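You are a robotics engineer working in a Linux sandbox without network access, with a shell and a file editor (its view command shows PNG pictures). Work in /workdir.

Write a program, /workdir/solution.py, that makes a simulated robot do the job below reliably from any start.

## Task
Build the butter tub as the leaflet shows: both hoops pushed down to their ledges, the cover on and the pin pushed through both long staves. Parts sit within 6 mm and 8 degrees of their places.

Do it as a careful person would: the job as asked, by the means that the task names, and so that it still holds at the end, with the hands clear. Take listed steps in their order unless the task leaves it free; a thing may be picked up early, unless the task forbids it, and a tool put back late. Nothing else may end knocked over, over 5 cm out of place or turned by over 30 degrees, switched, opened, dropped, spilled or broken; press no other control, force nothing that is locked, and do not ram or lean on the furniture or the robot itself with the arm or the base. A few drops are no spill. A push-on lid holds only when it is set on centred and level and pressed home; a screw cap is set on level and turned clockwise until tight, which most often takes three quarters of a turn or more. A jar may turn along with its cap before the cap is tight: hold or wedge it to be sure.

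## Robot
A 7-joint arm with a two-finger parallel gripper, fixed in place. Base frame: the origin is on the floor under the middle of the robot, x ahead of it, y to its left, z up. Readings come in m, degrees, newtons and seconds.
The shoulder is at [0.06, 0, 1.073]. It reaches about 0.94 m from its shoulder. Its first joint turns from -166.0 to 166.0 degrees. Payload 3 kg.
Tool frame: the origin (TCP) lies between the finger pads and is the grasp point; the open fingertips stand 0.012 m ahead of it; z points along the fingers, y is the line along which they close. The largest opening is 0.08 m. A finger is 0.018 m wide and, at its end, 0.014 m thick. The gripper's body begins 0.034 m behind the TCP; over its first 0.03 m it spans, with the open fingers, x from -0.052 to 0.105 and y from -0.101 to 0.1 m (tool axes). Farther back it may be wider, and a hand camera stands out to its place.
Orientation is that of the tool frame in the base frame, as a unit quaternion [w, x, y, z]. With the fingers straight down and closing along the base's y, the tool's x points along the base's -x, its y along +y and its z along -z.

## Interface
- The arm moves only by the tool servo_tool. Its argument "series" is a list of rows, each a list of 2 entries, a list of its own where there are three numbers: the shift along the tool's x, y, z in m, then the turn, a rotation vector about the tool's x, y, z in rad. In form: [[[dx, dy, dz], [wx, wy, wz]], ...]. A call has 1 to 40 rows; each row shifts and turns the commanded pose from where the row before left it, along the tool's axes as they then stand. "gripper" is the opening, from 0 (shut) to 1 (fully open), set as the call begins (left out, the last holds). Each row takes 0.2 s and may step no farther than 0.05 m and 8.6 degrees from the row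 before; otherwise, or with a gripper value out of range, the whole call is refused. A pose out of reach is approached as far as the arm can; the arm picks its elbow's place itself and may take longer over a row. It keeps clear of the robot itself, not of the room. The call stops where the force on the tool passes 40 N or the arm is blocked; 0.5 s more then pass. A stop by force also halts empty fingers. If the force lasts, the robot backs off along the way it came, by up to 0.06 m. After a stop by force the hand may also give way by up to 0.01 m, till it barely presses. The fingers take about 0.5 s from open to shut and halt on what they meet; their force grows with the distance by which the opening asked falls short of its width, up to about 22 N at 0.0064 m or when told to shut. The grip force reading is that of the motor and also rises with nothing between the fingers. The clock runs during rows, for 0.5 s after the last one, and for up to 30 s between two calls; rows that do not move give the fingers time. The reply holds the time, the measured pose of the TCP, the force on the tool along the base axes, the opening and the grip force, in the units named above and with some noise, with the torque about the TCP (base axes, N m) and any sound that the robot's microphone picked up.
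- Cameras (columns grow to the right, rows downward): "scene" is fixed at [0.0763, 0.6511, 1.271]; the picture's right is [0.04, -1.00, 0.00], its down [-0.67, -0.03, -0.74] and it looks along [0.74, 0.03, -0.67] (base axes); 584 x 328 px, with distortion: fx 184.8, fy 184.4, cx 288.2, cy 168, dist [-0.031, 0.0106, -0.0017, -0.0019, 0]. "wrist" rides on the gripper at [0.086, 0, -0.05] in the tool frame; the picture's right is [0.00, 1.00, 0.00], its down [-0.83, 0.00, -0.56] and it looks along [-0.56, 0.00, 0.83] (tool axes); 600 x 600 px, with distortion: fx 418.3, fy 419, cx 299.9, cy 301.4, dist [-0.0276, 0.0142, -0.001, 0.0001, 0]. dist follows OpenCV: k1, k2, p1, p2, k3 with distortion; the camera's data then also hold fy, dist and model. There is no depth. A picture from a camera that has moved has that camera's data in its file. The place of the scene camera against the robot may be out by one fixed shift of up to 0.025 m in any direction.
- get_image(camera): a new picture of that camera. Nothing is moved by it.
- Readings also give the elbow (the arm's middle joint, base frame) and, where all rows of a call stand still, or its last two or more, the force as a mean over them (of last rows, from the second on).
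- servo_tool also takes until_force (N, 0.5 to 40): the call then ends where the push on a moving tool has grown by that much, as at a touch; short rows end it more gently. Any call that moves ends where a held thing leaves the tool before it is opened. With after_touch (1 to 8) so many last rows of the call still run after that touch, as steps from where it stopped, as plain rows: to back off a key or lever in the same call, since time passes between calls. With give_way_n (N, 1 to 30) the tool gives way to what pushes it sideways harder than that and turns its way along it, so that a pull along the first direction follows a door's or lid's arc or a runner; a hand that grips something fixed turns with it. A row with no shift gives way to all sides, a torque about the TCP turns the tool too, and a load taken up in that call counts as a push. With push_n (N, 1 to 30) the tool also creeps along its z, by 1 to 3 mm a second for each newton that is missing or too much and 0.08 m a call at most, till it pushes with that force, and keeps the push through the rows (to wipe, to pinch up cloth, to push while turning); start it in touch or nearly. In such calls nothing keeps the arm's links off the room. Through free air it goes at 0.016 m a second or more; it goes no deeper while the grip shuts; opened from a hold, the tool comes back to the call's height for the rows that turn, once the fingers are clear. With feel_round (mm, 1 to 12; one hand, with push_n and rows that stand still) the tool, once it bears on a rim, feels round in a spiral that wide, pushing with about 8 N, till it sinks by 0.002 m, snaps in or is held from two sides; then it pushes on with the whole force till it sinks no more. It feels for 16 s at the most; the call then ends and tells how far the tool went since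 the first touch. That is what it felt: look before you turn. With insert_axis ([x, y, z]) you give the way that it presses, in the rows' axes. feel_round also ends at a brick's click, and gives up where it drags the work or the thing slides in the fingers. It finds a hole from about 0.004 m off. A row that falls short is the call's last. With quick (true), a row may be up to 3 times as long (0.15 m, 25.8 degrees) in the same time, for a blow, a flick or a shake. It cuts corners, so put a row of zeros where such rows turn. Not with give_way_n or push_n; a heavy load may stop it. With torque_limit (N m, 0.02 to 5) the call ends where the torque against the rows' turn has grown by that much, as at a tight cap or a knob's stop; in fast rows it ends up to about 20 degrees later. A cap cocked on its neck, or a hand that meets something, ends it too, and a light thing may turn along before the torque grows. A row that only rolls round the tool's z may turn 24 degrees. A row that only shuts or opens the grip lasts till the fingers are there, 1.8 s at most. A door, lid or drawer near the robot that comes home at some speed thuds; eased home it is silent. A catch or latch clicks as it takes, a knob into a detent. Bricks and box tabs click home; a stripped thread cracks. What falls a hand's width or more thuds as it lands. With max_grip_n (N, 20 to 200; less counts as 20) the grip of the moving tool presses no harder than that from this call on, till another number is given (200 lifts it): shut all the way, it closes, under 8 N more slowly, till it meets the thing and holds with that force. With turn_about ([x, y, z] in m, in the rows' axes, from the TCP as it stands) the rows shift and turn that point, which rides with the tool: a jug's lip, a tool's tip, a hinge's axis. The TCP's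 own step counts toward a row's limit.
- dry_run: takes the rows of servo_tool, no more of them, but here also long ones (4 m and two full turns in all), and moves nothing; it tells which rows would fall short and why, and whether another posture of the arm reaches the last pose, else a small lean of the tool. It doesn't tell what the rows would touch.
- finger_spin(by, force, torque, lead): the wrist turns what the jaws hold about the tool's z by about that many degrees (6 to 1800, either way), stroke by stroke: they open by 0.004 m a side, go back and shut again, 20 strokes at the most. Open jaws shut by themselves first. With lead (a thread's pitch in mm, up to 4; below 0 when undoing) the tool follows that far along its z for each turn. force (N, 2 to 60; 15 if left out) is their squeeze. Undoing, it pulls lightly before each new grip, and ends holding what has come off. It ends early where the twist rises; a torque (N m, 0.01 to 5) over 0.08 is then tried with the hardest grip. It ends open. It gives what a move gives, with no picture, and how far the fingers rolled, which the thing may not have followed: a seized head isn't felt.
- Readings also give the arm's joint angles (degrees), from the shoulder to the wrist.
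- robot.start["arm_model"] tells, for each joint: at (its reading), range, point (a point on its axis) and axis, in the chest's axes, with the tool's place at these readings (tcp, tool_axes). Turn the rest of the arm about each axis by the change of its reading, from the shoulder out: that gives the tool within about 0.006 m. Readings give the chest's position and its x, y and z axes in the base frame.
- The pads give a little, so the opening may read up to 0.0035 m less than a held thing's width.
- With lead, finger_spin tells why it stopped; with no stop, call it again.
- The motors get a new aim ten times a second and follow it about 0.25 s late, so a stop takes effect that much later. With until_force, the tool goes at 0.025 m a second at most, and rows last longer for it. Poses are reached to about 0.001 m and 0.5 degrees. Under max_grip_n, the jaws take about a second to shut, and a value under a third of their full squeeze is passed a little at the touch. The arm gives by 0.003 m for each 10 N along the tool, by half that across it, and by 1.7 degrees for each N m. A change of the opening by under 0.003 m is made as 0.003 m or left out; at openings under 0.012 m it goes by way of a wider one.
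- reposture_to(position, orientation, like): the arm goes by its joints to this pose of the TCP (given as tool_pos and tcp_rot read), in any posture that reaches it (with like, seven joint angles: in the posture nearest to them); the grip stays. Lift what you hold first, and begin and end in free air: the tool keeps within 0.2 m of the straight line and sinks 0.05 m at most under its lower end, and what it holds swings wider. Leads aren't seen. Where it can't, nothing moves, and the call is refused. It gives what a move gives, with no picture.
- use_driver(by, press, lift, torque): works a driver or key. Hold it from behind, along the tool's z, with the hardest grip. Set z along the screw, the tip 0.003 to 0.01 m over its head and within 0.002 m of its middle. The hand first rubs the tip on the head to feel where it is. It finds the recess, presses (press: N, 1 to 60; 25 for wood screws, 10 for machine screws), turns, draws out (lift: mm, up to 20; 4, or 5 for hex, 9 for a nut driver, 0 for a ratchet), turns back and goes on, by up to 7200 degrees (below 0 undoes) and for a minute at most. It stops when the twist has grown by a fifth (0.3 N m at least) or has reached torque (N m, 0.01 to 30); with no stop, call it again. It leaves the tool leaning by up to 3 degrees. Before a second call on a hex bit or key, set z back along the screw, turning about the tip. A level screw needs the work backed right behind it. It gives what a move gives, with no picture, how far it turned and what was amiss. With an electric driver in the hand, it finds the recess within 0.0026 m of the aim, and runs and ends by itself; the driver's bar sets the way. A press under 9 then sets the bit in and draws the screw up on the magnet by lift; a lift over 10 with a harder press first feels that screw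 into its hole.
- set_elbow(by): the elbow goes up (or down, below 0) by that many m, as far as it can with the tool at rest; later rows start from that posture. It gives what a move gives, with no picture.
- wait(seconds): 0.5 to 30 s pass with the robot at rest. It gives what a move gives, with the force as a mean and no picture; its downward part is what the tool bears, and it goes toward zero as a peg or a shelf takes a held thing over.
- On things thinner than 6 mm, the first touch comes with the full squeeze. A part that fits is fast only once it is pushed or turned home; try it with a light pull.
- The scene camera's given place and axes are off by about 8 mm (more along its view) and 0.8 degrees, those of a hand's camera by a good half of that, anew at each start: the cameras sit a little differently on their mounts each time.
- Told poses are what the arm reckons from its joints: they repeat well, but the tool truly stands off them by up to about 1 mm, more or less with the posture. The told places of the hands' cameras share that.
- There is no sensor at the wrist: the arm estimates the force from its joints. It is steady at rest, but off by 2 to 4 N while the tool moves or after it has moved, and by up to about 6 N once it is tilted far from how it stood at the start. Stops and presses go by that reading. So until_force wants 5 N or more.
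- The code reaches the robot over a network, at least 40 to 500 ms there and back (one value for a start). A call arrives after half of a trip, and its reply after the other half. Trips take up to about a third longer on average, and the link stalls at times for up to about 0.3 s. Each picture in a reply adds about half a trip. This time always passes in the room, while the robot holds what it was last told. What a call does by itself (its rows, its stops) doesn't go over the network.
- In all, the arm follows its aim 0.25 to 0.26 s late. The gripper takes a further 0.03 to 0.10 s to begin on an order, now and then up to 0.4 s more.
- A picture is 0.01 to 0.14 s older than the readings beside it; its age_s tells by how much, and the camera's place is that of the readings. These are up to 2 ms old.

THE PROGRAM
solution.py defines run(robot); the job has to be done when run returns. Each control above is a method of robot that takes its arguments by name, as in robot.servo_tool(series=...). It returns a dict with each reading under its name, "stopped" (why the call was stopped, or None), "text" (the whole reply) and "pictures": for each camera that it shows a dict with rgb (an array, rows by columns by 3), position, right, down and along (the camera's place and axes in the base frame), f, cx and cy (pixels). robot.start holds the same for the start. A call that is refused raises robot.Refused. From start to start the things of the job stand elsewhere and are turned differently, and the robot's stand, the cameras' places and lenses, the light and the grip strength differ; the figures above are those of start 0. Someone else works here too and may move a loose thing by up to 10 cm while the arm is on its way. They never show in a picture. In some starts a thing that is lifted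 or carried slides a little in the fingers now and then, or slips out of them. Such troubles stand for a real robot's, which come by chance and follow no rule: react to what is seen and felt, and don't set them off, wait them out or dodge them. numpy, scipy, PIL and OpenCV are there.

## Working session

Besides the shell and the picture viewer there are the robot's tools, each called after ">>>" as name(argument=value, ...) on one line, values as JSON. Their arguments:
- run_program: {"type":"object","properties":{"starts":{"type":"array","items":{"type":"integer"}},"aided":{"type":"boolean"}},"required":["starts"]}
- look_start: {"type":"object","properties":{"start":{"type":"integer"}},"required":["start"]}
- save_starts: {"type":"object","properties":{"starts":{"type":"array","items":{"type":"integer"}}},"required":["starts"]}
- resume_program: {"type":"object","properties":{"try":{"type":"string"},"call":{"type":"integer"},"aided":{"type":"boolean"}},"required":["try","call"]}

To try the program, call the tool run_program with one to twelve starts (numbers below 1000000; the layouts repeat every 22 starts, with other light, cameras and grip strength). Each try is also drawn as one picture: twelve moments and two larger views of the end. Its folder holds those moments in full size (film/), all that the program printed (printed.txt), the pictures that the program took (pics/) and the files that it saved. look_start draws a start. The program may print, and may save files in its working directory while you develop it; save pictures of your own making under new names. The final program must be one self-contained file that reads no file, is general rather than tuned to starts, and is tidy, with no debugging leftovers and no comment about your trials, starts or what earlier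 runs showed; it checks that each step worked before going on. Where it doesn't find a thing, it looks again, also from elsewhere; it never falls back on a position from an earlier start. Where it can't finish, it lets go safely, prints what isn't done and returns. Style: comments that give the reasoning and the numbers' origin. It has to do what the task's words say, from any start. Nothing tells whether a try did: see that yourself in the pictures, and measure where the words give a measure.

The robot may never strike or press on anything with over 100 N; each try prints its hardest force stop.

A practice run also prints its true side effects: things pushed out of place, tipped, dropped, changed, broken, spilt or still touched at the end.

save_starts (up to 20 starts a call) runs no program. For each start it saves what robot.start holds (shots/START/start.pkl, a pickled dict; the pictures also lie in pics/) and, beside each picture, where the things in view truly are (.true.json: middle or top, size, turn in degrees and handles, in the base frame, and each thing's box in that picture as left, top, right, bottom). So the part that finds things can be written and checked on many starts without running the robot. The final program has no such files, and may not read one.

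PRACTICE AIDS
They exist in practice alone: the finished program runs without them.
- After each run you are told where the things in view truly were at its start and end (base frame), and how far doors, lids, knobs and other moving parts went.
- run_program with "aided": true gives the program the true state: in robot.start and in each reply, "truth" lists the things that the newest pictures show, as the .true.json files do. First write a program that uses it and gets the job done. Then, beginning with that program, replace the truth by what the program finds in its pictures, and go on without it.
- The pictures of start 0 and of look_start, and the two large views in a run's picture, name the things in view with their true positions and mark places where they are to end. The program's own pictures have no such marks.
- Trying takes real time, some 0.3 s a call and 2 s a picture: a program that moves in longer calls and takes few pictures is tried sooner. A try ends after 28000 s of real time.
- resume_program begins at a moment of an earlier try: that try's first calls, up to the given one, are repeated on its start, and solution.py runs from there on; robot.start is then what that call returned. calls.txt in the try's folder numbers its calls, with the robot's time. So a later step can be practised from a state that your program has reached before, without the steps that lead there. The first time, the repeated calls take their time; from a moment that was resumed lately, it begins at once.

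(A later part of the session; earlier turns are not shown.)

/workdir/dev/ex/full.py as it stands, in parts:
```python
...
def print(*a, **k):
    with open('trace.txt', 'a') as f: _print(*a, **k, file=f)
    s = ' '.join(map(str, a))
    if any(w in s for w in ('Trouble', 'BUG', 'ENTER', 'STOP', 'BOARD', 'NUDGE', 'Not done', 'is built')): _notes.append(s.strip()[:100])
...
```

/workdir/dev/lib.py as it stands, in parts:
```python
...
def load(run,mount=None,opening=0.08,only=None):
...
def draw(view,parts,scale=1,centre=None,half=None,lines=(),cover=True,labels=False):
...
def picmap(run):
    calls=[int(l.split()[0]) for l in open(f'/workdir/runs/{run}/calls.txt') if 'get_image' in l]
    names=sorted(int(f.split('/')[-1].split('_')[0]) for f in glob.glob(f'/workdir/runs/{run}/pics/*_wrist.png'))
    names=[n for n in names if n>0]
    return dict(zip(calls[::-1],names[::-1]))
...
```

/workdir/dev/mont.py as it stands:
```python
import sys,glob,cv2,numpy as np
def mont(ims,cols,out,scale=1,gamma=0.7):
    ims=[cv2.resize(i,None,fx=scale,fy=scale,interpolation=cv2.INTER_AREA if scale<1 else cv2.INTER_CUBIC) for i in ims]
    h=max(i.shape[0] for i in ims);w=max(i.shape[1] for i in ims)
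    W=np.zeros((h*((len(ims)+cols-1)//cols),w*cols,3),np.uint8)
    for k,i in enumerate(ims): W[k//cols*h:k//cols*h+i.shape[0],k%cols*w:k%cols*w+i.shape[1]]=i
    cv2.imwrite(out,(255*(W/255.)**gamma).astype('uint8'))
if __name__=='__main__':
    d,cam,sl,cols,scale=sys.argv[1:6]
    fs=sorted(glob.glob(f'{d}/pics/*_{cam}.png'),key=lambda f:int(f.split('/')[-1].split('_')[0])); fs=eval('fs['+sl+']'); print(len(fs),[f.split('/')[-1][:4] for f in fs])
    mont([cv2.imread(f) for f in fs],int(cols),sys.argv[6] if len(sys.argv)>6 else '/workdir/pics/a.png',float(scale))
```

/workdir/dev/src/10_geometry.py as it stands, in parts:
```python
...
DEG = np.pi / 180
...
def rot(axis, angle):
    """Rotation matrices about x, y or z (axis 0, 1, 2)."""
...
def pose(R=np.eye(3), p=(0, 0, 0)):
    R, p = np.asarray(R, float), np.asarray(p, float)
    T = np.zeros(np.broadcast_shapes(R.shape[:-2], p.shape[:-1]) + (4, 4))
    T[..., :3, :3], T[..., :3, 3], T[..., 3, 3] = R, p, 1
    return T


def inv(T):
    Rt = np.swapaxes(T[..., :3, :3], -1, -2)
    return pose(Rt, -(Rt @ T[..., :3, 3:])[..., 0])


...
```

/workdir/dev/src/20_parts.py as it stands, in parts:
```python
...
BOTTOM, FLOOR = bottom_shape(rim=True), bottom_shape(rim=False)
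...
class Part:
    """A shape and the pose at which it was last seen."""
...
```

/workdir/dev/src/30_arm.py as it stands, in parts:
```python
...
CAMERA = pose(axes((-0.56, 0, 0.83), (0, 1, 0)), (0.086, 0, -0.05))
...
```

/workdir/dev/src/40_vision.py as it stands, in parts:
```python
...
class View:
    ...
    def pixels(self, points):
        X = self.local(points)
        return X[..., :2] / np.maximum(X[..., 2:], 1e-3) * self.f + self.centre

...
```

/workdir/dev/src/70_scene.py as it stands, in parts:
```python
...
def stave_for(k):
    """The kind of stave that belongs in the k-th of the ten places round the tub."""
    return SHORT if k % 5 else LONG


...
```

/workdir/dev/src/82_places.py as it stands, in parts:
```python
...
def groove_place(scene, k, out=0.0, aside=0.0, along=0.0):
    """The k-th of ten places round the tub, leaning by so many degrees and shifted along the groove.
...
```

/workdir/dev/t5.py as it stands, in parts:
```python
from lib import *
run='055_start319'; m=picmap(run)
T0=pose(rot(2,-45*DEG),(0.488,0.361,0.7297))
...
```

```bash
cd /workdir/dev; cat lib.py; cat v.py | head -40; grep -n "def draw\|def project\|def pixels" /workdir/solution.py; sed -n 600,660p /workdir/solution.py
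```

```text
import glob,json,os,sys,time,pickle
os.environ.setdefault('OMP_NUM_THREADS','1'); os.environ.setdefault('OPENBLAS_NUM_THREADS','1')
for _f in sorted(glob.glob('/workdir/dev/src/*.py')):
    exec(compile(open(_f).read(),_f,'exec'))
from mont import mont
np.set_printoptions(precision=4,suppress=True,linewidth=170)
SCANS=['007_start0','007_start7']+['008_start%d'%s for s in (111,112,113,114,115,119,120,121,123,128)]
def load(run,mount=None,opening=0.08,only=None):
    mount=mount or Calibration(); out=[]; qs={}
    if os.path.exists(f'/workdir/runs/{run}/q.txt'):
        m=picmap(run); qs={m[c]:(np.array(q)*DEG,g) for c,q,g in map(json.loads,open(f'/workdir/runs/{run}/q.txt')) if c in m}
    for f in sorted(glob.glob(f'/workdir/runs/{run}/pics/*_wrist.png'),key=lambda f:int(f.split('/')[-1].split('_')[0])):
        name=int(f.split('/')[-1].split('_')[0])
        if only is not None and name not in only: continue
        p=json.load(open(f[:-4]+'.json')); p['rgb']=cv2.imread(f)[...,::-1].copy()
        if name in qs: q,g=qs[name]
        else:
            q=postures(pose(Rotation.from_matrix(np.column_stack([p[k] for k in ("right","down","along")])).as_matrix(),p['position'])@inv(CAMERA)); q=q[0] if len(q) else np.zeros(7); g=opening
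        v=View(p,mount,q,opening and g); v.name=name; out.append(v)
    return out
def views(run,cal,a,b):
    m=picmap(run); return load(run,cal,only=[m[c] for c in m if a<=c<=b])
def truth(run): return json.load(open(f'/workdir/runs/{run}/truth.json'))
COLS=[(0,255,255),(255,255,0),(255,0,255),(0,255,0),(0,0,255),(255,128,0),(0,128,255),(255,255,255),(128,255,128),(255,128,128)]
def draw(view,parts,scale=1,centre=None,half=None,lines=(),cover=True,labels=False):
    if centre is None: o=np.zeros(2); size=view.size
    else: o=view.pixels(np.asarray(centre,float))-half; size=np.array([2*half,2*half])
    M=np.array([[scale,0,-o[0]*scale],[0,scale,-o[1]*scale]],float)
    im=cv2.warpAffine(np.uint8(cv2.transform(np.float32(view.colour),np.linalg.inv(COLOUR_MIX)/64).clip(0,255))[...,::-1].copy(),M,tuple(int(x) for x in size*scale),flags=cv2.INTER_CUBIC)
    def seg(a,b,c):
        a,b=[np.clip((view.pixels(x)-o)*scale*16,-1e6,1e6).astype(int) for x in (a,b)]
        for p,q in zip(a,b): cv2.line(im,tuple(p.tolist()),tuple(q.tolist()),c,1,cv2.LINE_AA,4)
    for k,p in enumerate(parts):
        i=seen(p,view,boxes_of([q for q in parts if q is not p and q.shape not in (BOARD,BOTTOM)]) if cover else NO_BOXES); s=p.shape
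        d=s.along[i]*s.length[i,None]*0.3
        seg(apply(p.T,s.points[i]-d),apply(p.T,s.points[i]+d),COLS[k%10])
        if labels:
            u=(view.pixels(p.middle)-o)*scale
            if np.abs(u).max()<1e4: cv2.putText(im,str(k),(int(u[0]),int(u[1])),0,0.5,COLS[k%10],2)
    if len(lines): seg(lines[:,0],lines[:,1],(0,0,255))
    return im
def scan(r):
    off,tubT,bT,k=pickle.load(open(f'/workdir/runs/{r}/cal.pkl','rb')); m=Calibration(); m.mount=off
    return load(r,m)[k:],Part(BOTTOM,tubT),Part(BOARD,bT)
def tcentre(p): return apply(p.T,(0.007,0,p.shape.height/2))
def compare(staves,T,verbose=True):
    T=[x for x in T if x['name'].endswith('stave')]; used=set(); out=[]
    for k,p in enumerate(staves):
        d=[norm(tcentre(p)-x['centre']) for x in T]; j=int(np.argmin(d)); x=T[j]
        tilt=np.degrees(np.arccos(p.T[2,2])); yaw=heading(p.T[:3,0])/DEG
        ok=d[j]<0.004 and x['name']==p.shape.name and abs(tilt-x['tilt'])<2.5
        if ok: used.add(j)
        out.append(f"{k}:{'ok' if ok else 'BAD'} {p.shape.name[0]} s{p.score:.2f} l{getattr(p,'lead',0):.2f} d{d[j]*1e3:.1f} t{tilt:.0f}/{x['tilt']}"+(f" g{p.gain:.0f} b{p.face[0]:.2f} c{p.face[1][0]:.0f},{p.face[1][1]/p.face[1][0]:.2f},{p.face[1][2]/p.face[1][0]:.2f}" if hasattr(p,'face') else ''))
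    if verbose: print('  ',' | '.join(out if verbose==2 else [o for o,p in zip(out,staves) if 'BAD' in o or p.score<0.62]))
    miss=[x for j,x in enumerate(T) if j not in used]
    print('   missed',[(x['name'][0],x['centre'],x['tilt']) for x in miss])
SH={s.name:s for s in (SHORT,LONG,LIGHT_HOOP,DARK_HOOP,COVER,PIN,BOTTOM,BOARD)}
def ref(r): return [Part(SH[n],T) for n,T in pickle.load(open(f'/workdir/runs/{r}/ref.pkl','rb'))]
def residuals(items,key):
    """items: (part, view, cover). key(point mm, along)->group; prints the shift of each group in the part's frame"""
    G={}
    for p,v,cov in items:
        f=matches(p,v,cov,3)
        if not f: continue
        i,P,n,off,cl,_=f; g=pull(v,P,n)@p.T[:3,:3]
        for k,gg,o,c in zip(i,g,off,cl):
            kk=key(p.shape.points[k]*1e3,p.shape.along[k])
            if kk is not None: G.setdefault(kk,[]).append(np.r_[gg,o,c])
    for k in sorted(G):
        A=np.array(G[k]); st,H=robust_step(A[:,:3]*1e-3,A[:,3],A[:,4],np.ones(3)*1,0.7)
        print(k,len(A),'clear %.2f'%A[:,4].mean(),st.round(2),'res %.2f'%np.median(np.abs(A[:,:3]*1e-3@st-A[:,3])[A[:,4]>0.5]) if (A[:,4]>0.5).any() else '')
def planim(b,lines=(),boxes=NO_BOXES,title='',k=430):
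    im=np.full((int(.85*k),int(1.4*k),3),255,np.uint8); Bi=inv(b.T)
    px=lambda P:(np.c_[(P[:,0]+.7)*k,(0.55-P[:,1])*k]).astype(np.int32)
    col=lambda z:tuple(int(c) for c in cv2.applyColorMap(np.uint8([[np.clip(z/0.27*255+15,0,255)]]),cv2.COLORMAP_JET)[0,0])
    for tips in sorted(corners(boxes),key=lambda t:t[:,2].max()):
        X=apply(Bi,tips); cv2.polylines(im,[cv2.convexHull(px(X))],True,col(X[:,2].max()),1)
    for l in lines:
        X=apply(Bi,l); u=px(X); cv2.line(im,tuple(u[0].tolist()),tuple(u[1].tolist()),col(X[:,2].mean()),1,cv2.LINE_AA)
    u=px(apply(Bi,SHOULDER[None]))[0]; cv2.circle(im,tuple(u.tolist()),int(.79*k),(200,200,200))
    cv2.putText(im,title,(5,15),0,0.5,(0,0,0)); cv2.rectangle(im,(0,0),(im.shape[1]-1,im.shape[0]-1),(0,0,0)); return im
exec(compile(open('/workdir/dev/devkit.py').read(),'devkit','exec'))
def cp(run,n):
    return restore(f'/workdir/runs/{run}/cp_{n}.pkl',None)
def picmap(run):
    calls=[int(l.split()[0]) for l in open(f'/workdir/runs/{run}/calls.txt') if 'get_image' in l]
    names=sorted(int(f.split('/')[-1].split('_')[0]) for f in glob.glob(f'/workdir/runs/{run}/pics/*_wrist.png'))
    names=[n for n in names if n>0]
    return dict(zip(calls[::-1],names[::-1]))
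def pic(run,n,mount,opening=0.008):
    return load(run,mount,opening,only=[picmap(run)[n]])[0]
from lib import *
run=sys.argv[1]; m=picmap(run)
ims=[]
for c in sys.argv[2:]:
    im=cv2.imread(f'/workdir/runs/{run}/pics/{m[int(c)]:03d}_wrist.png'); cv2.putText(im,c,(5,25),0,0.8,(0,0,255),2); ims.append(im)
mont(ims,3,'/workdir/pics/a.png',1,0.75 if len(ims)>2 else 1)
696:    def pixels(self, points):
        self.calibration, self.q = calibration, q
        self.mount = self.true = None
        self.free = np.zeros(rgb.shape[:2], np.uint8)
        self.free[5:-5, 5:-5] = 1
        if opening is not None:
            self.uncovered(self.free, placed(self.T @ inv(CAMERA @ calibration.mount), grown(fingers(opening), 3 * MM)))
        self.colour = np.int16(np.round(64 * cv2.transform(cv2.GaussianBlur(np.float32(rgb), (0, 0), 0.7), COLOUR_MIX)))
        # The gradient that noise and wood grain give; most of a picture has no edge.
        self.grain = float(np.median(self.gradient()[0][::5, ::5])) + 0.15

    @property
    def brightness(self):
        return self.colour[..., 0] / np.float32(64)

    def gradient(self):
        """The colour gradient's size, and its direction as the cosine and sine of the doubled angle."""
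        gx, gy = (cv2.Sobel(self.colour, cv2.CV_32F, dx, 1 - dx, scale=1 / 8 / 64) for dx in (1, 0))
        xx, yy, xy = (cv2.GaussianBlur(dot(a, b), (0, 0), 0.6) for a, b in ((gx, gx), (gy, gy), (gx, gy)))
        size = np.hypot(xx - yy, 2 * xy) + 1e-6
        return np.sqrt(size), (xx - yy) / size, 2 * xy / size

    @cached_property
    def edges(self):
        """Thinned edges, smeared by a pixel, with their doubled angles: clutter sums to 0 along an outline.

        The last two layers tell where the picture is free, and where it is not plain.
        """
        size, c, s = self.gradient()
        across = np.dstack([np.sqrt(np.abs(1 + c) / 2), np.copysign(np.sqrt(np.abs(1 - c) / 2), s)])
        grid = np.dstack(np.meshgrid(*(np.arange(n, dtype=np.float32) for n in self.size)))
        ridge = (size >= self.sample(grid + across, size)) & (size > self.sample(grid - across, size))
        strength = ridge * np.clip(size / self.grain / 2.5 - 0.5, 0, 1) * self.free
        smeared = cv2.GaussianBlur(np.dstack([strength * c, strength * s]), (0, 0), 1.1) * 2.5
        return np.int8(np.dstack([np.round(40 * smeared), self.free, size > 3.5 * self.grain]))

    def broad_edges(self, without=NO_BOXES):
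        """The edges smeared more widely, for rough poses, less those that the given boxes cover."""
        free = self.uncovered(self.free.copy(), without)
        smeared = cv2.GaussianBlur(self.edges[..., :2] * np.float32(free[..., None]), (0, 0), 1.6) * 1.55
        return np.int8(np.dstack([np.round(smeared).clip(-127, 127), free, self.edges[..., 3]]))

    @cached_property
    def dullness(self):
        """High where the picture is dark and grey. A shadow darkens the wood but leaves its hue."""
        rgb = cv2.transform(cv2.GaussianBlur(np.float32(self.colour), (0, 0), 0.7), np.linalg.inv(COLOUR_MIX) / 64)
        red, _, blue = cv2.split(np.log(rgb + 4))
        return np.int16(np.round(64 * (blue - 2 * red)))

    @cached_property
    def segments(self):
        """The straight edges of 14 pixels or more, as pairs of pixels."""
        grey = np.clip(self.brightness * 1.6 / self.grain, 0, None)
        grey = np.where(grey < 170, grey, 170 + 85 * np.tanh((grey - 170) / 120)).astype(np.uint8)
        found = cv2.createLineSegmentDetector(cv2.LSD_REFINE_STD, 1.0).detect(grey)[0]
        ends = np.zeros((0, 2, 2)) if found is None else found.reshape(-1, 2, 2).astype(float)
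        return ends[(norm(ends[:, 1] - ends[:, 0], axis=1) > 14) & (self.lookup(self.free, ends.mean(1)) > 0)]

    def evidence(self, points, along, field=None):
        """About 1 where the picture has an edge through the point in that direction, and whether it shows it."""
        lens = np.array([[self.f[0], 0, self.centre[0]], [0, self.f[1], self.centre[1]], [0, 0, 1]])
        M = (lens @ self.T[:3, :3].T).astype(np.float32)
```

```bash
cd /workdir/dev; cat > t6.py <<'EOF'
from lib import *
run='055_start319'; m=picmap(run)
T0=pose(rot(2,-45*DEG),(0.488,0.361,0.7297))
class S: pass
s=S(); s.tub=Part(BOTTOM,T0)
parts=[s.tub]+[Part(stave_for(k),groove_place(s,k).T) for k in range(6)]
a,b=int(sys.argv[1]),int(sys.argv[2])
ims=[]
for c in sorted(m):
    if a<=c<=b:
        v=load(run,only=[m[c]])[0]
        u=v.pixels(np.array([0.488,0.361,0.8]))
        if not((u>-100)&(u<700)).all(): continue
        im=draw(v,parts); cv2.putText(im,str(c),(5,40),0,1.4,(0,0,255),3); ims.append(im)
print(len(ims))
mont(ims[:15],5,'/workdir/pics/a.png',1,0.6)
EOF
python t6.py 645 760
```

```text
13
```

View /workdir/pics/a.png

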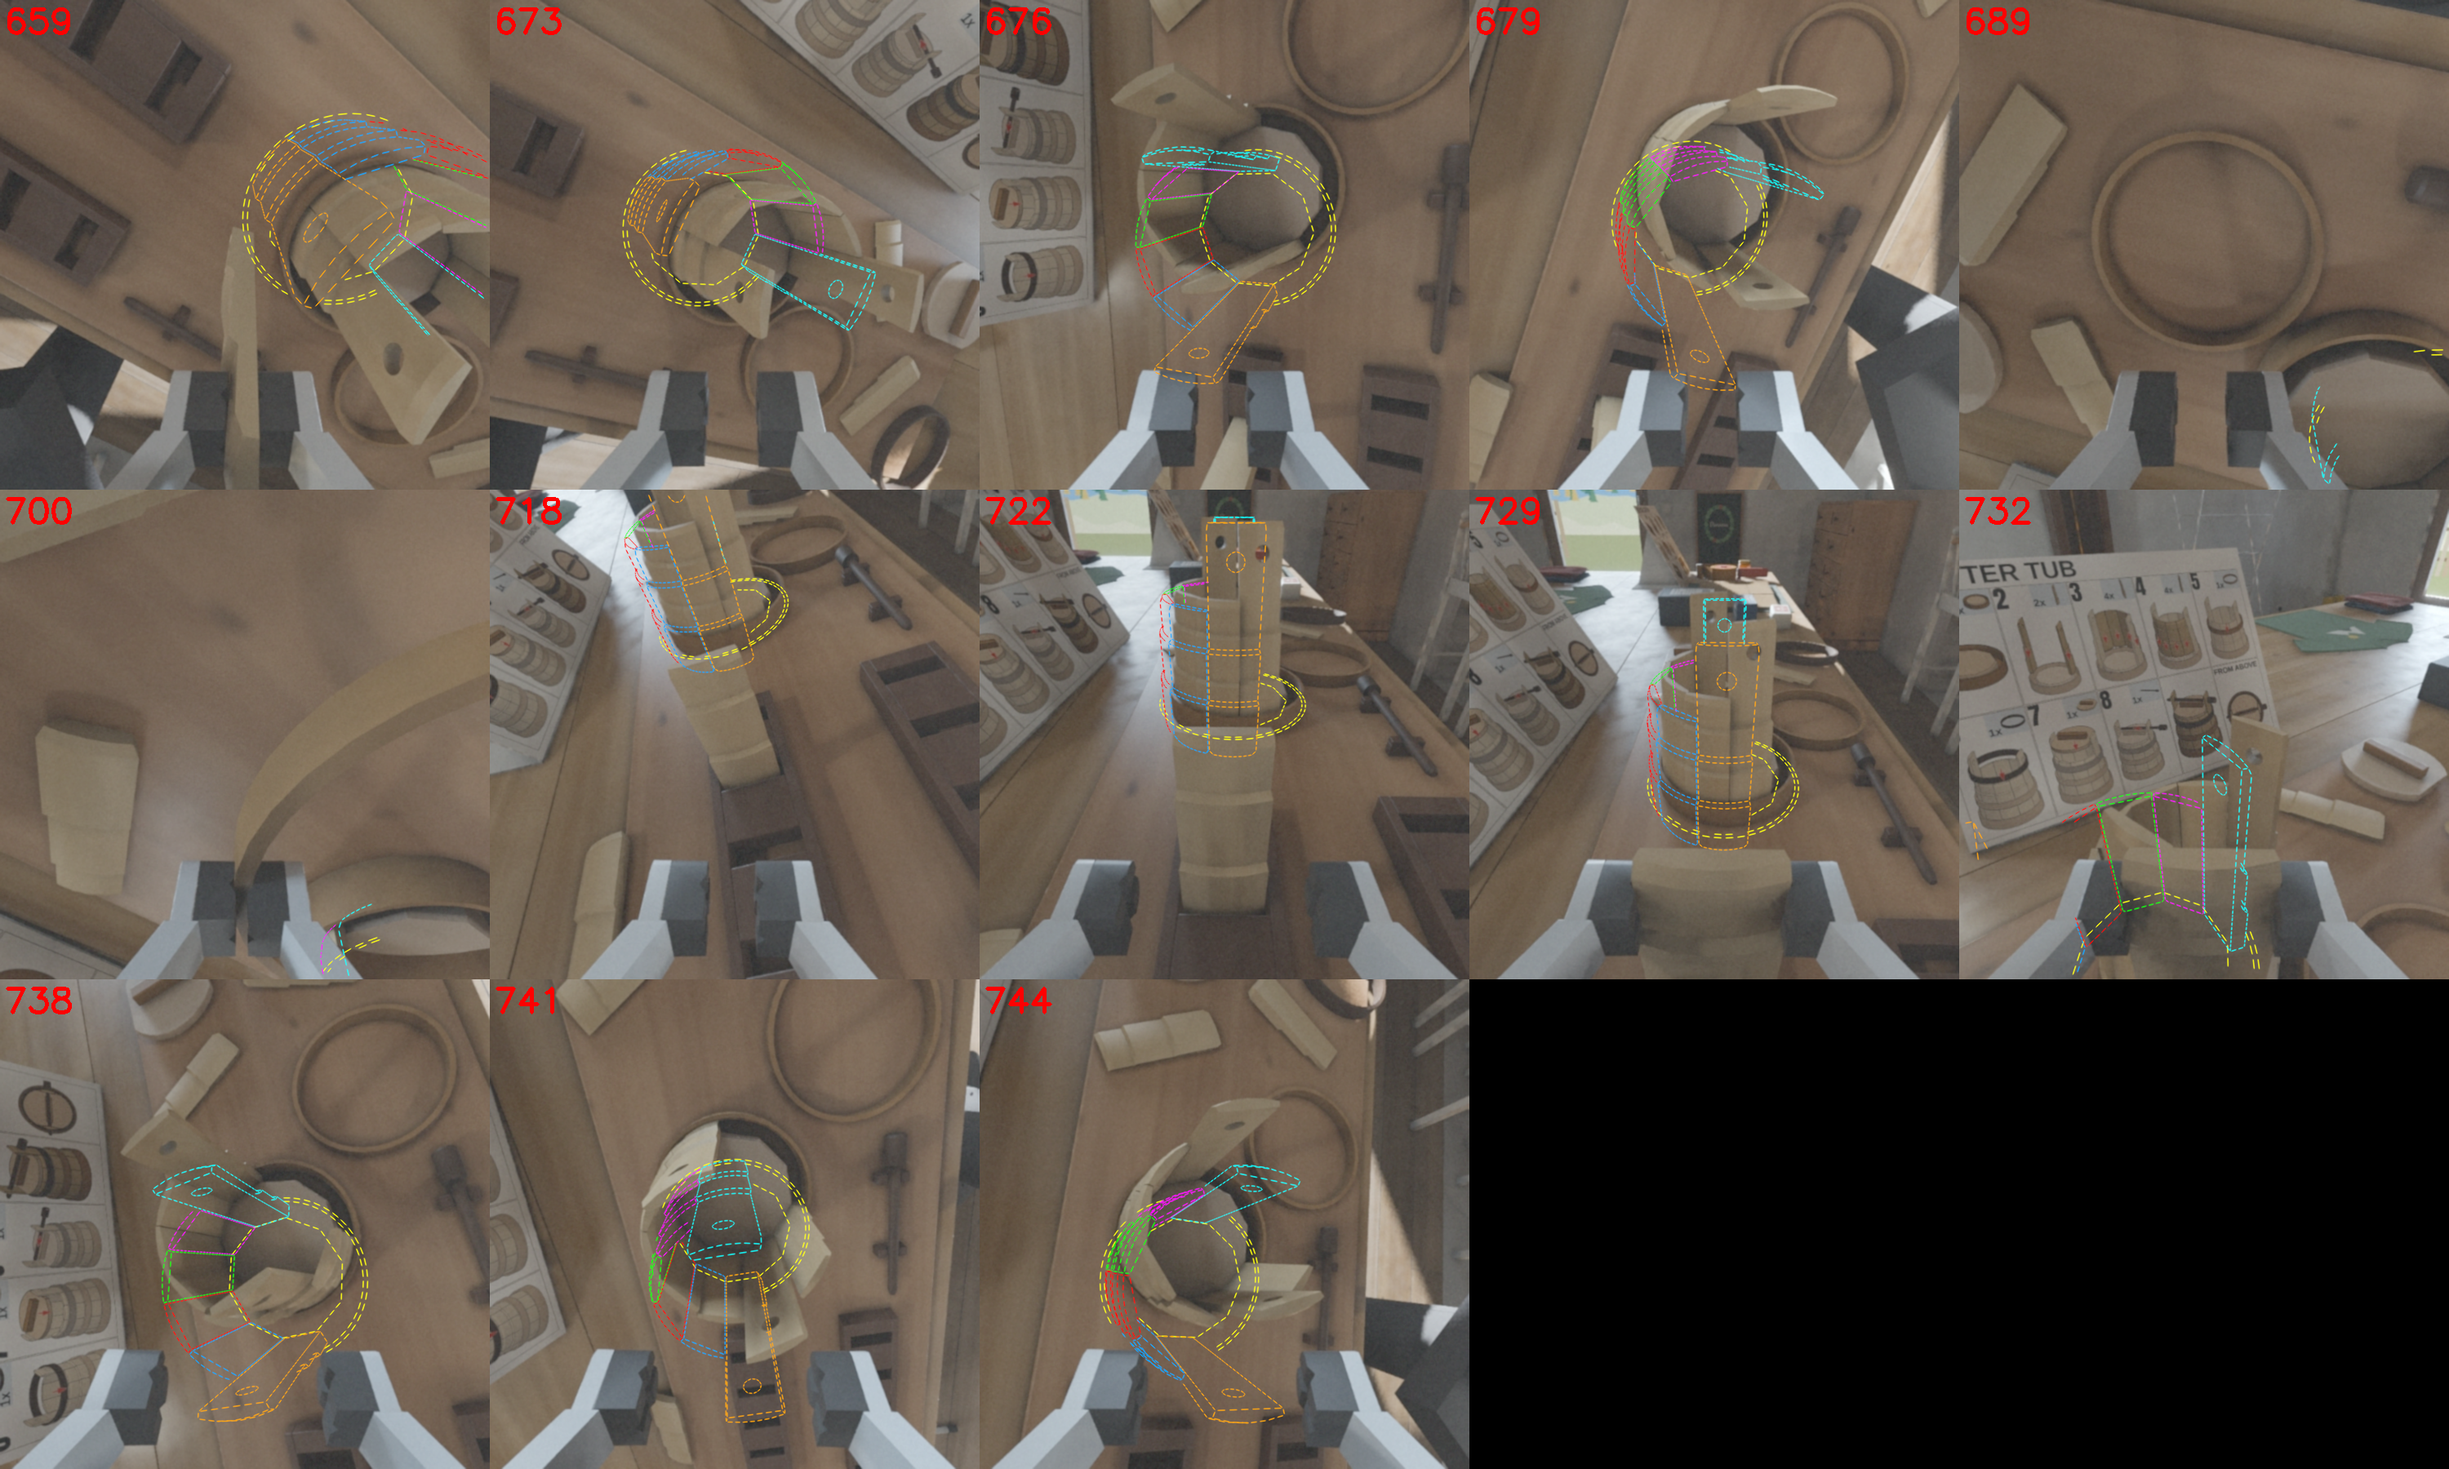

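```bash
cd /workdir/dev; ls ../runs/059_start319/pics | tail; cat > t7.py <<'EOF'
from lib import *
run='055_start319'; m=picmap(run)
T0=pose(rot(2,-45*DEG),(0.488,0.361,0.7297))
class S: pass
s=S(); s.tub=Part(BOTTOM,T0)
parts=[s.tub]+[Part(stave_for(k),groove_place(s,k).T) for k in range(6)]
ims=[]
print({c:m[c] for c in m if 600<c<680})
for c in [c for c in sorted(m) if 600<c<660][-7:]:
    v=load(run,only=[m[c]])[0]
    im=draw(v,parts); cv2.putText(im,str(c),(5,40),0,1.4,(0,0,255),3); ims.append(im)
    print(c,(v.told@inv(CAMERA))[:3,3])
v=load('059_start319')[-1]; im=draw(v,parts); cv2.putText(im,'replay 659',(5,40),0,1.4,(0,0,255),3); ims.append(im)
print((v.told@inv(CAMERA))[:3,3])
mont(ims,4,'/workdir/pics/a.png',1,0.8)
EOF
python t7.py; sed -n 600,660p ../runs/055_start319/calls.txt | tr '\n' ';'
```

```text
719_wrist.json
719_wrist.png
720_scene.json
720_scene.png
721_wrist.json
721_wrist.png
{679: 737, 676: 734, 673: 731, 667: 725, 659: 716, 652: 709, 645: 702, 639: 696, 636: 693, 633: 690, 630: 686, 627: 683, 624: 680, 621: 677, 618: 674, 612: 668, 609: 665, 606: 662, 603: 659}
630 [0.5316 0.438  0.9716]
633 [0.4495 0.4556 0.9674]
636 [0.4009 0.4908 0.917 ]
639 [0.2605 0.594  0.8622]
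645 [0.3481 0.5191 0.895 ]
652 [0.34   0.5112 0.9016]
659 [0.4122 0.3747 0.9373]
[0.412  0.3745 0.9371]
600 1089.2 s get_image;601 1091.3 s servo_tool;602 1092.4 s servo_tool;603 1092.9 s get_image;604 1094.9 s servo_tool;605 1096.0 s servo_tool;606 1096.4 s get_image;607 1099.6 s reposture_to;608 1100.7 s servo_tool;609 1101.2 s get_image;610 1108.3 s servo_tool;611 1109.5 s servo_tool;612 1109.9 s get_image;613 1111.4 s servo_tool;614 1114.7 s reposture_to;615 1118.0 s reposture_to;616 1119.1 s servo_tool;617 1120.3 s servo_tool;618 1120.8 s get_image;619 1122.6 s servo_tool;620 1123.7 s servo_tool;621 1124.2 s get_image;622 1126.0 s servo_tool;623 1127.2 s servo_tool;624 1127.6 s get_image;625 1130.0 s servo_tool;626 1131.2 s servo_tool;627 1131.6 s get_image;628 1133.6 s servo_tool;629 1134.7 s servo_tool;630 1135.2 s get_image;631 1137.4 s servo_tool;632 1138.6 s servo_tool;633 1139.1 s get_image;634 1146.1 s servo_tool;635 1147.3 s servo_tool;636 1147.7 s get_image;637 1151.3 s servo_tool;638 1152.5 s servo_tool;639 1153.0 s get_image;640 1155.1 s servo_tool;641 1156.4 s servo_tool;642 1158.8 s reposture_to;643 1160.2 s servo_tool;644 1161.3 s servo_tool;645 1161.8 s get_image;646 1163.2 s servo_tool;647 1166.5 s servo_tool;648 1167.9 s servo_tool;649 1169.7 s servo_tool;650 1171.2 s servo_tool;651 1172.3 s servo_tool;652 1172.8 s get_image;653 1176.2 s servo_tool;654 1178.2 s reposture_to;655 1180.8 s reposture_to;656 1183.7 s reposture_to;657 1185.4 s servo_tool;658 1186.6 s servo_tool;659 1187.0 s get_image;660 1191.5 s servo_tool;
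```

View /workdir/pics/a.png

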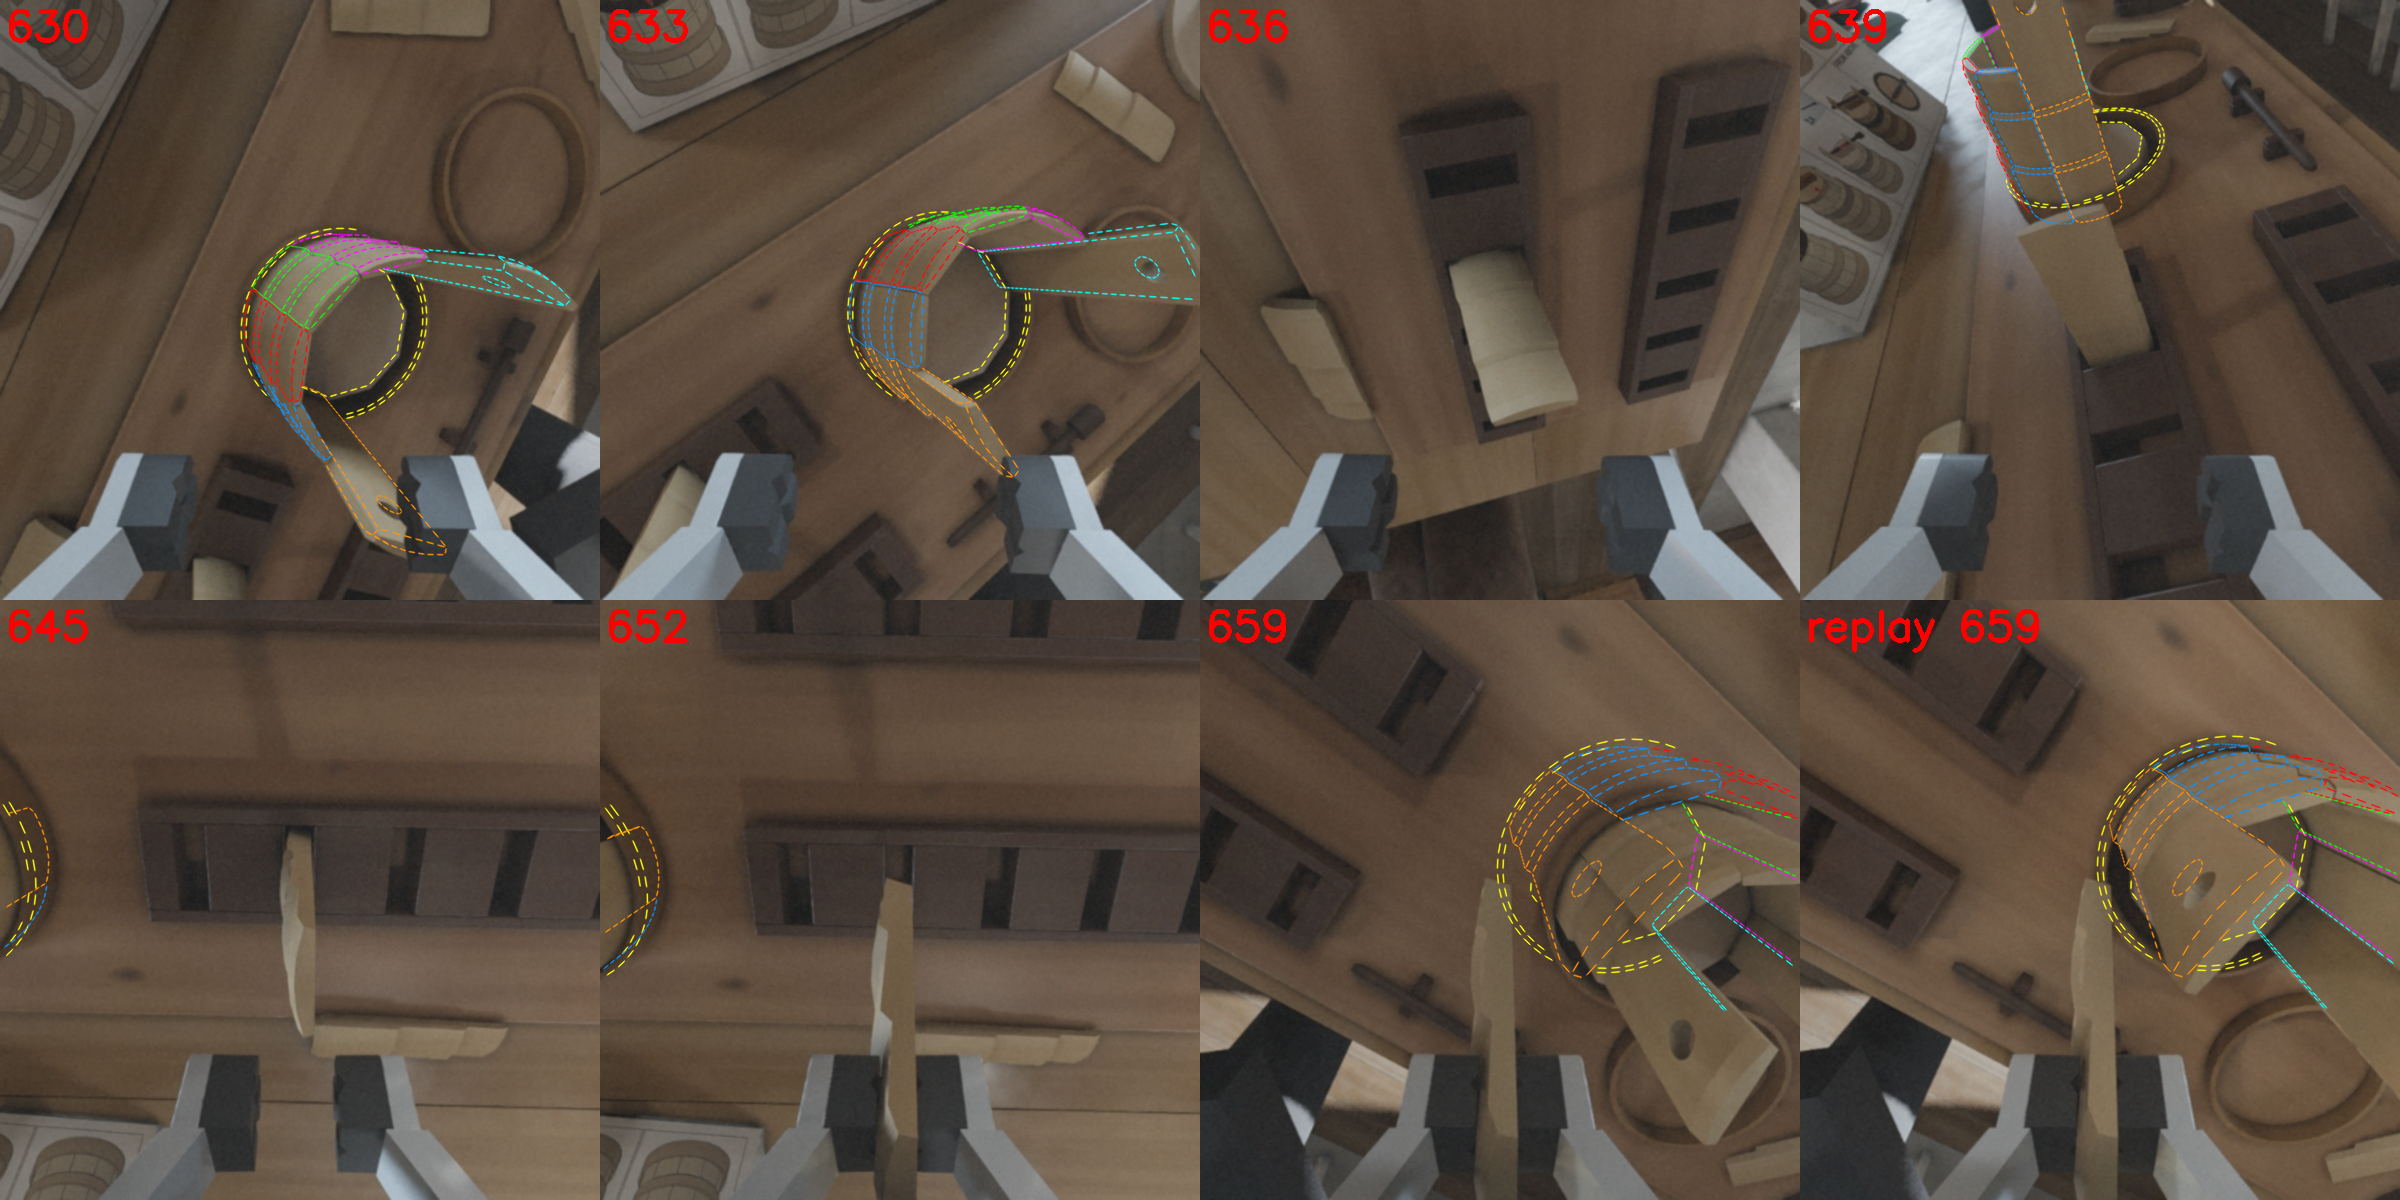

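```bash
cmp /workdir/dev/final_055.py /workdir/solution.py && echo SAME
```

```text
SAME
```

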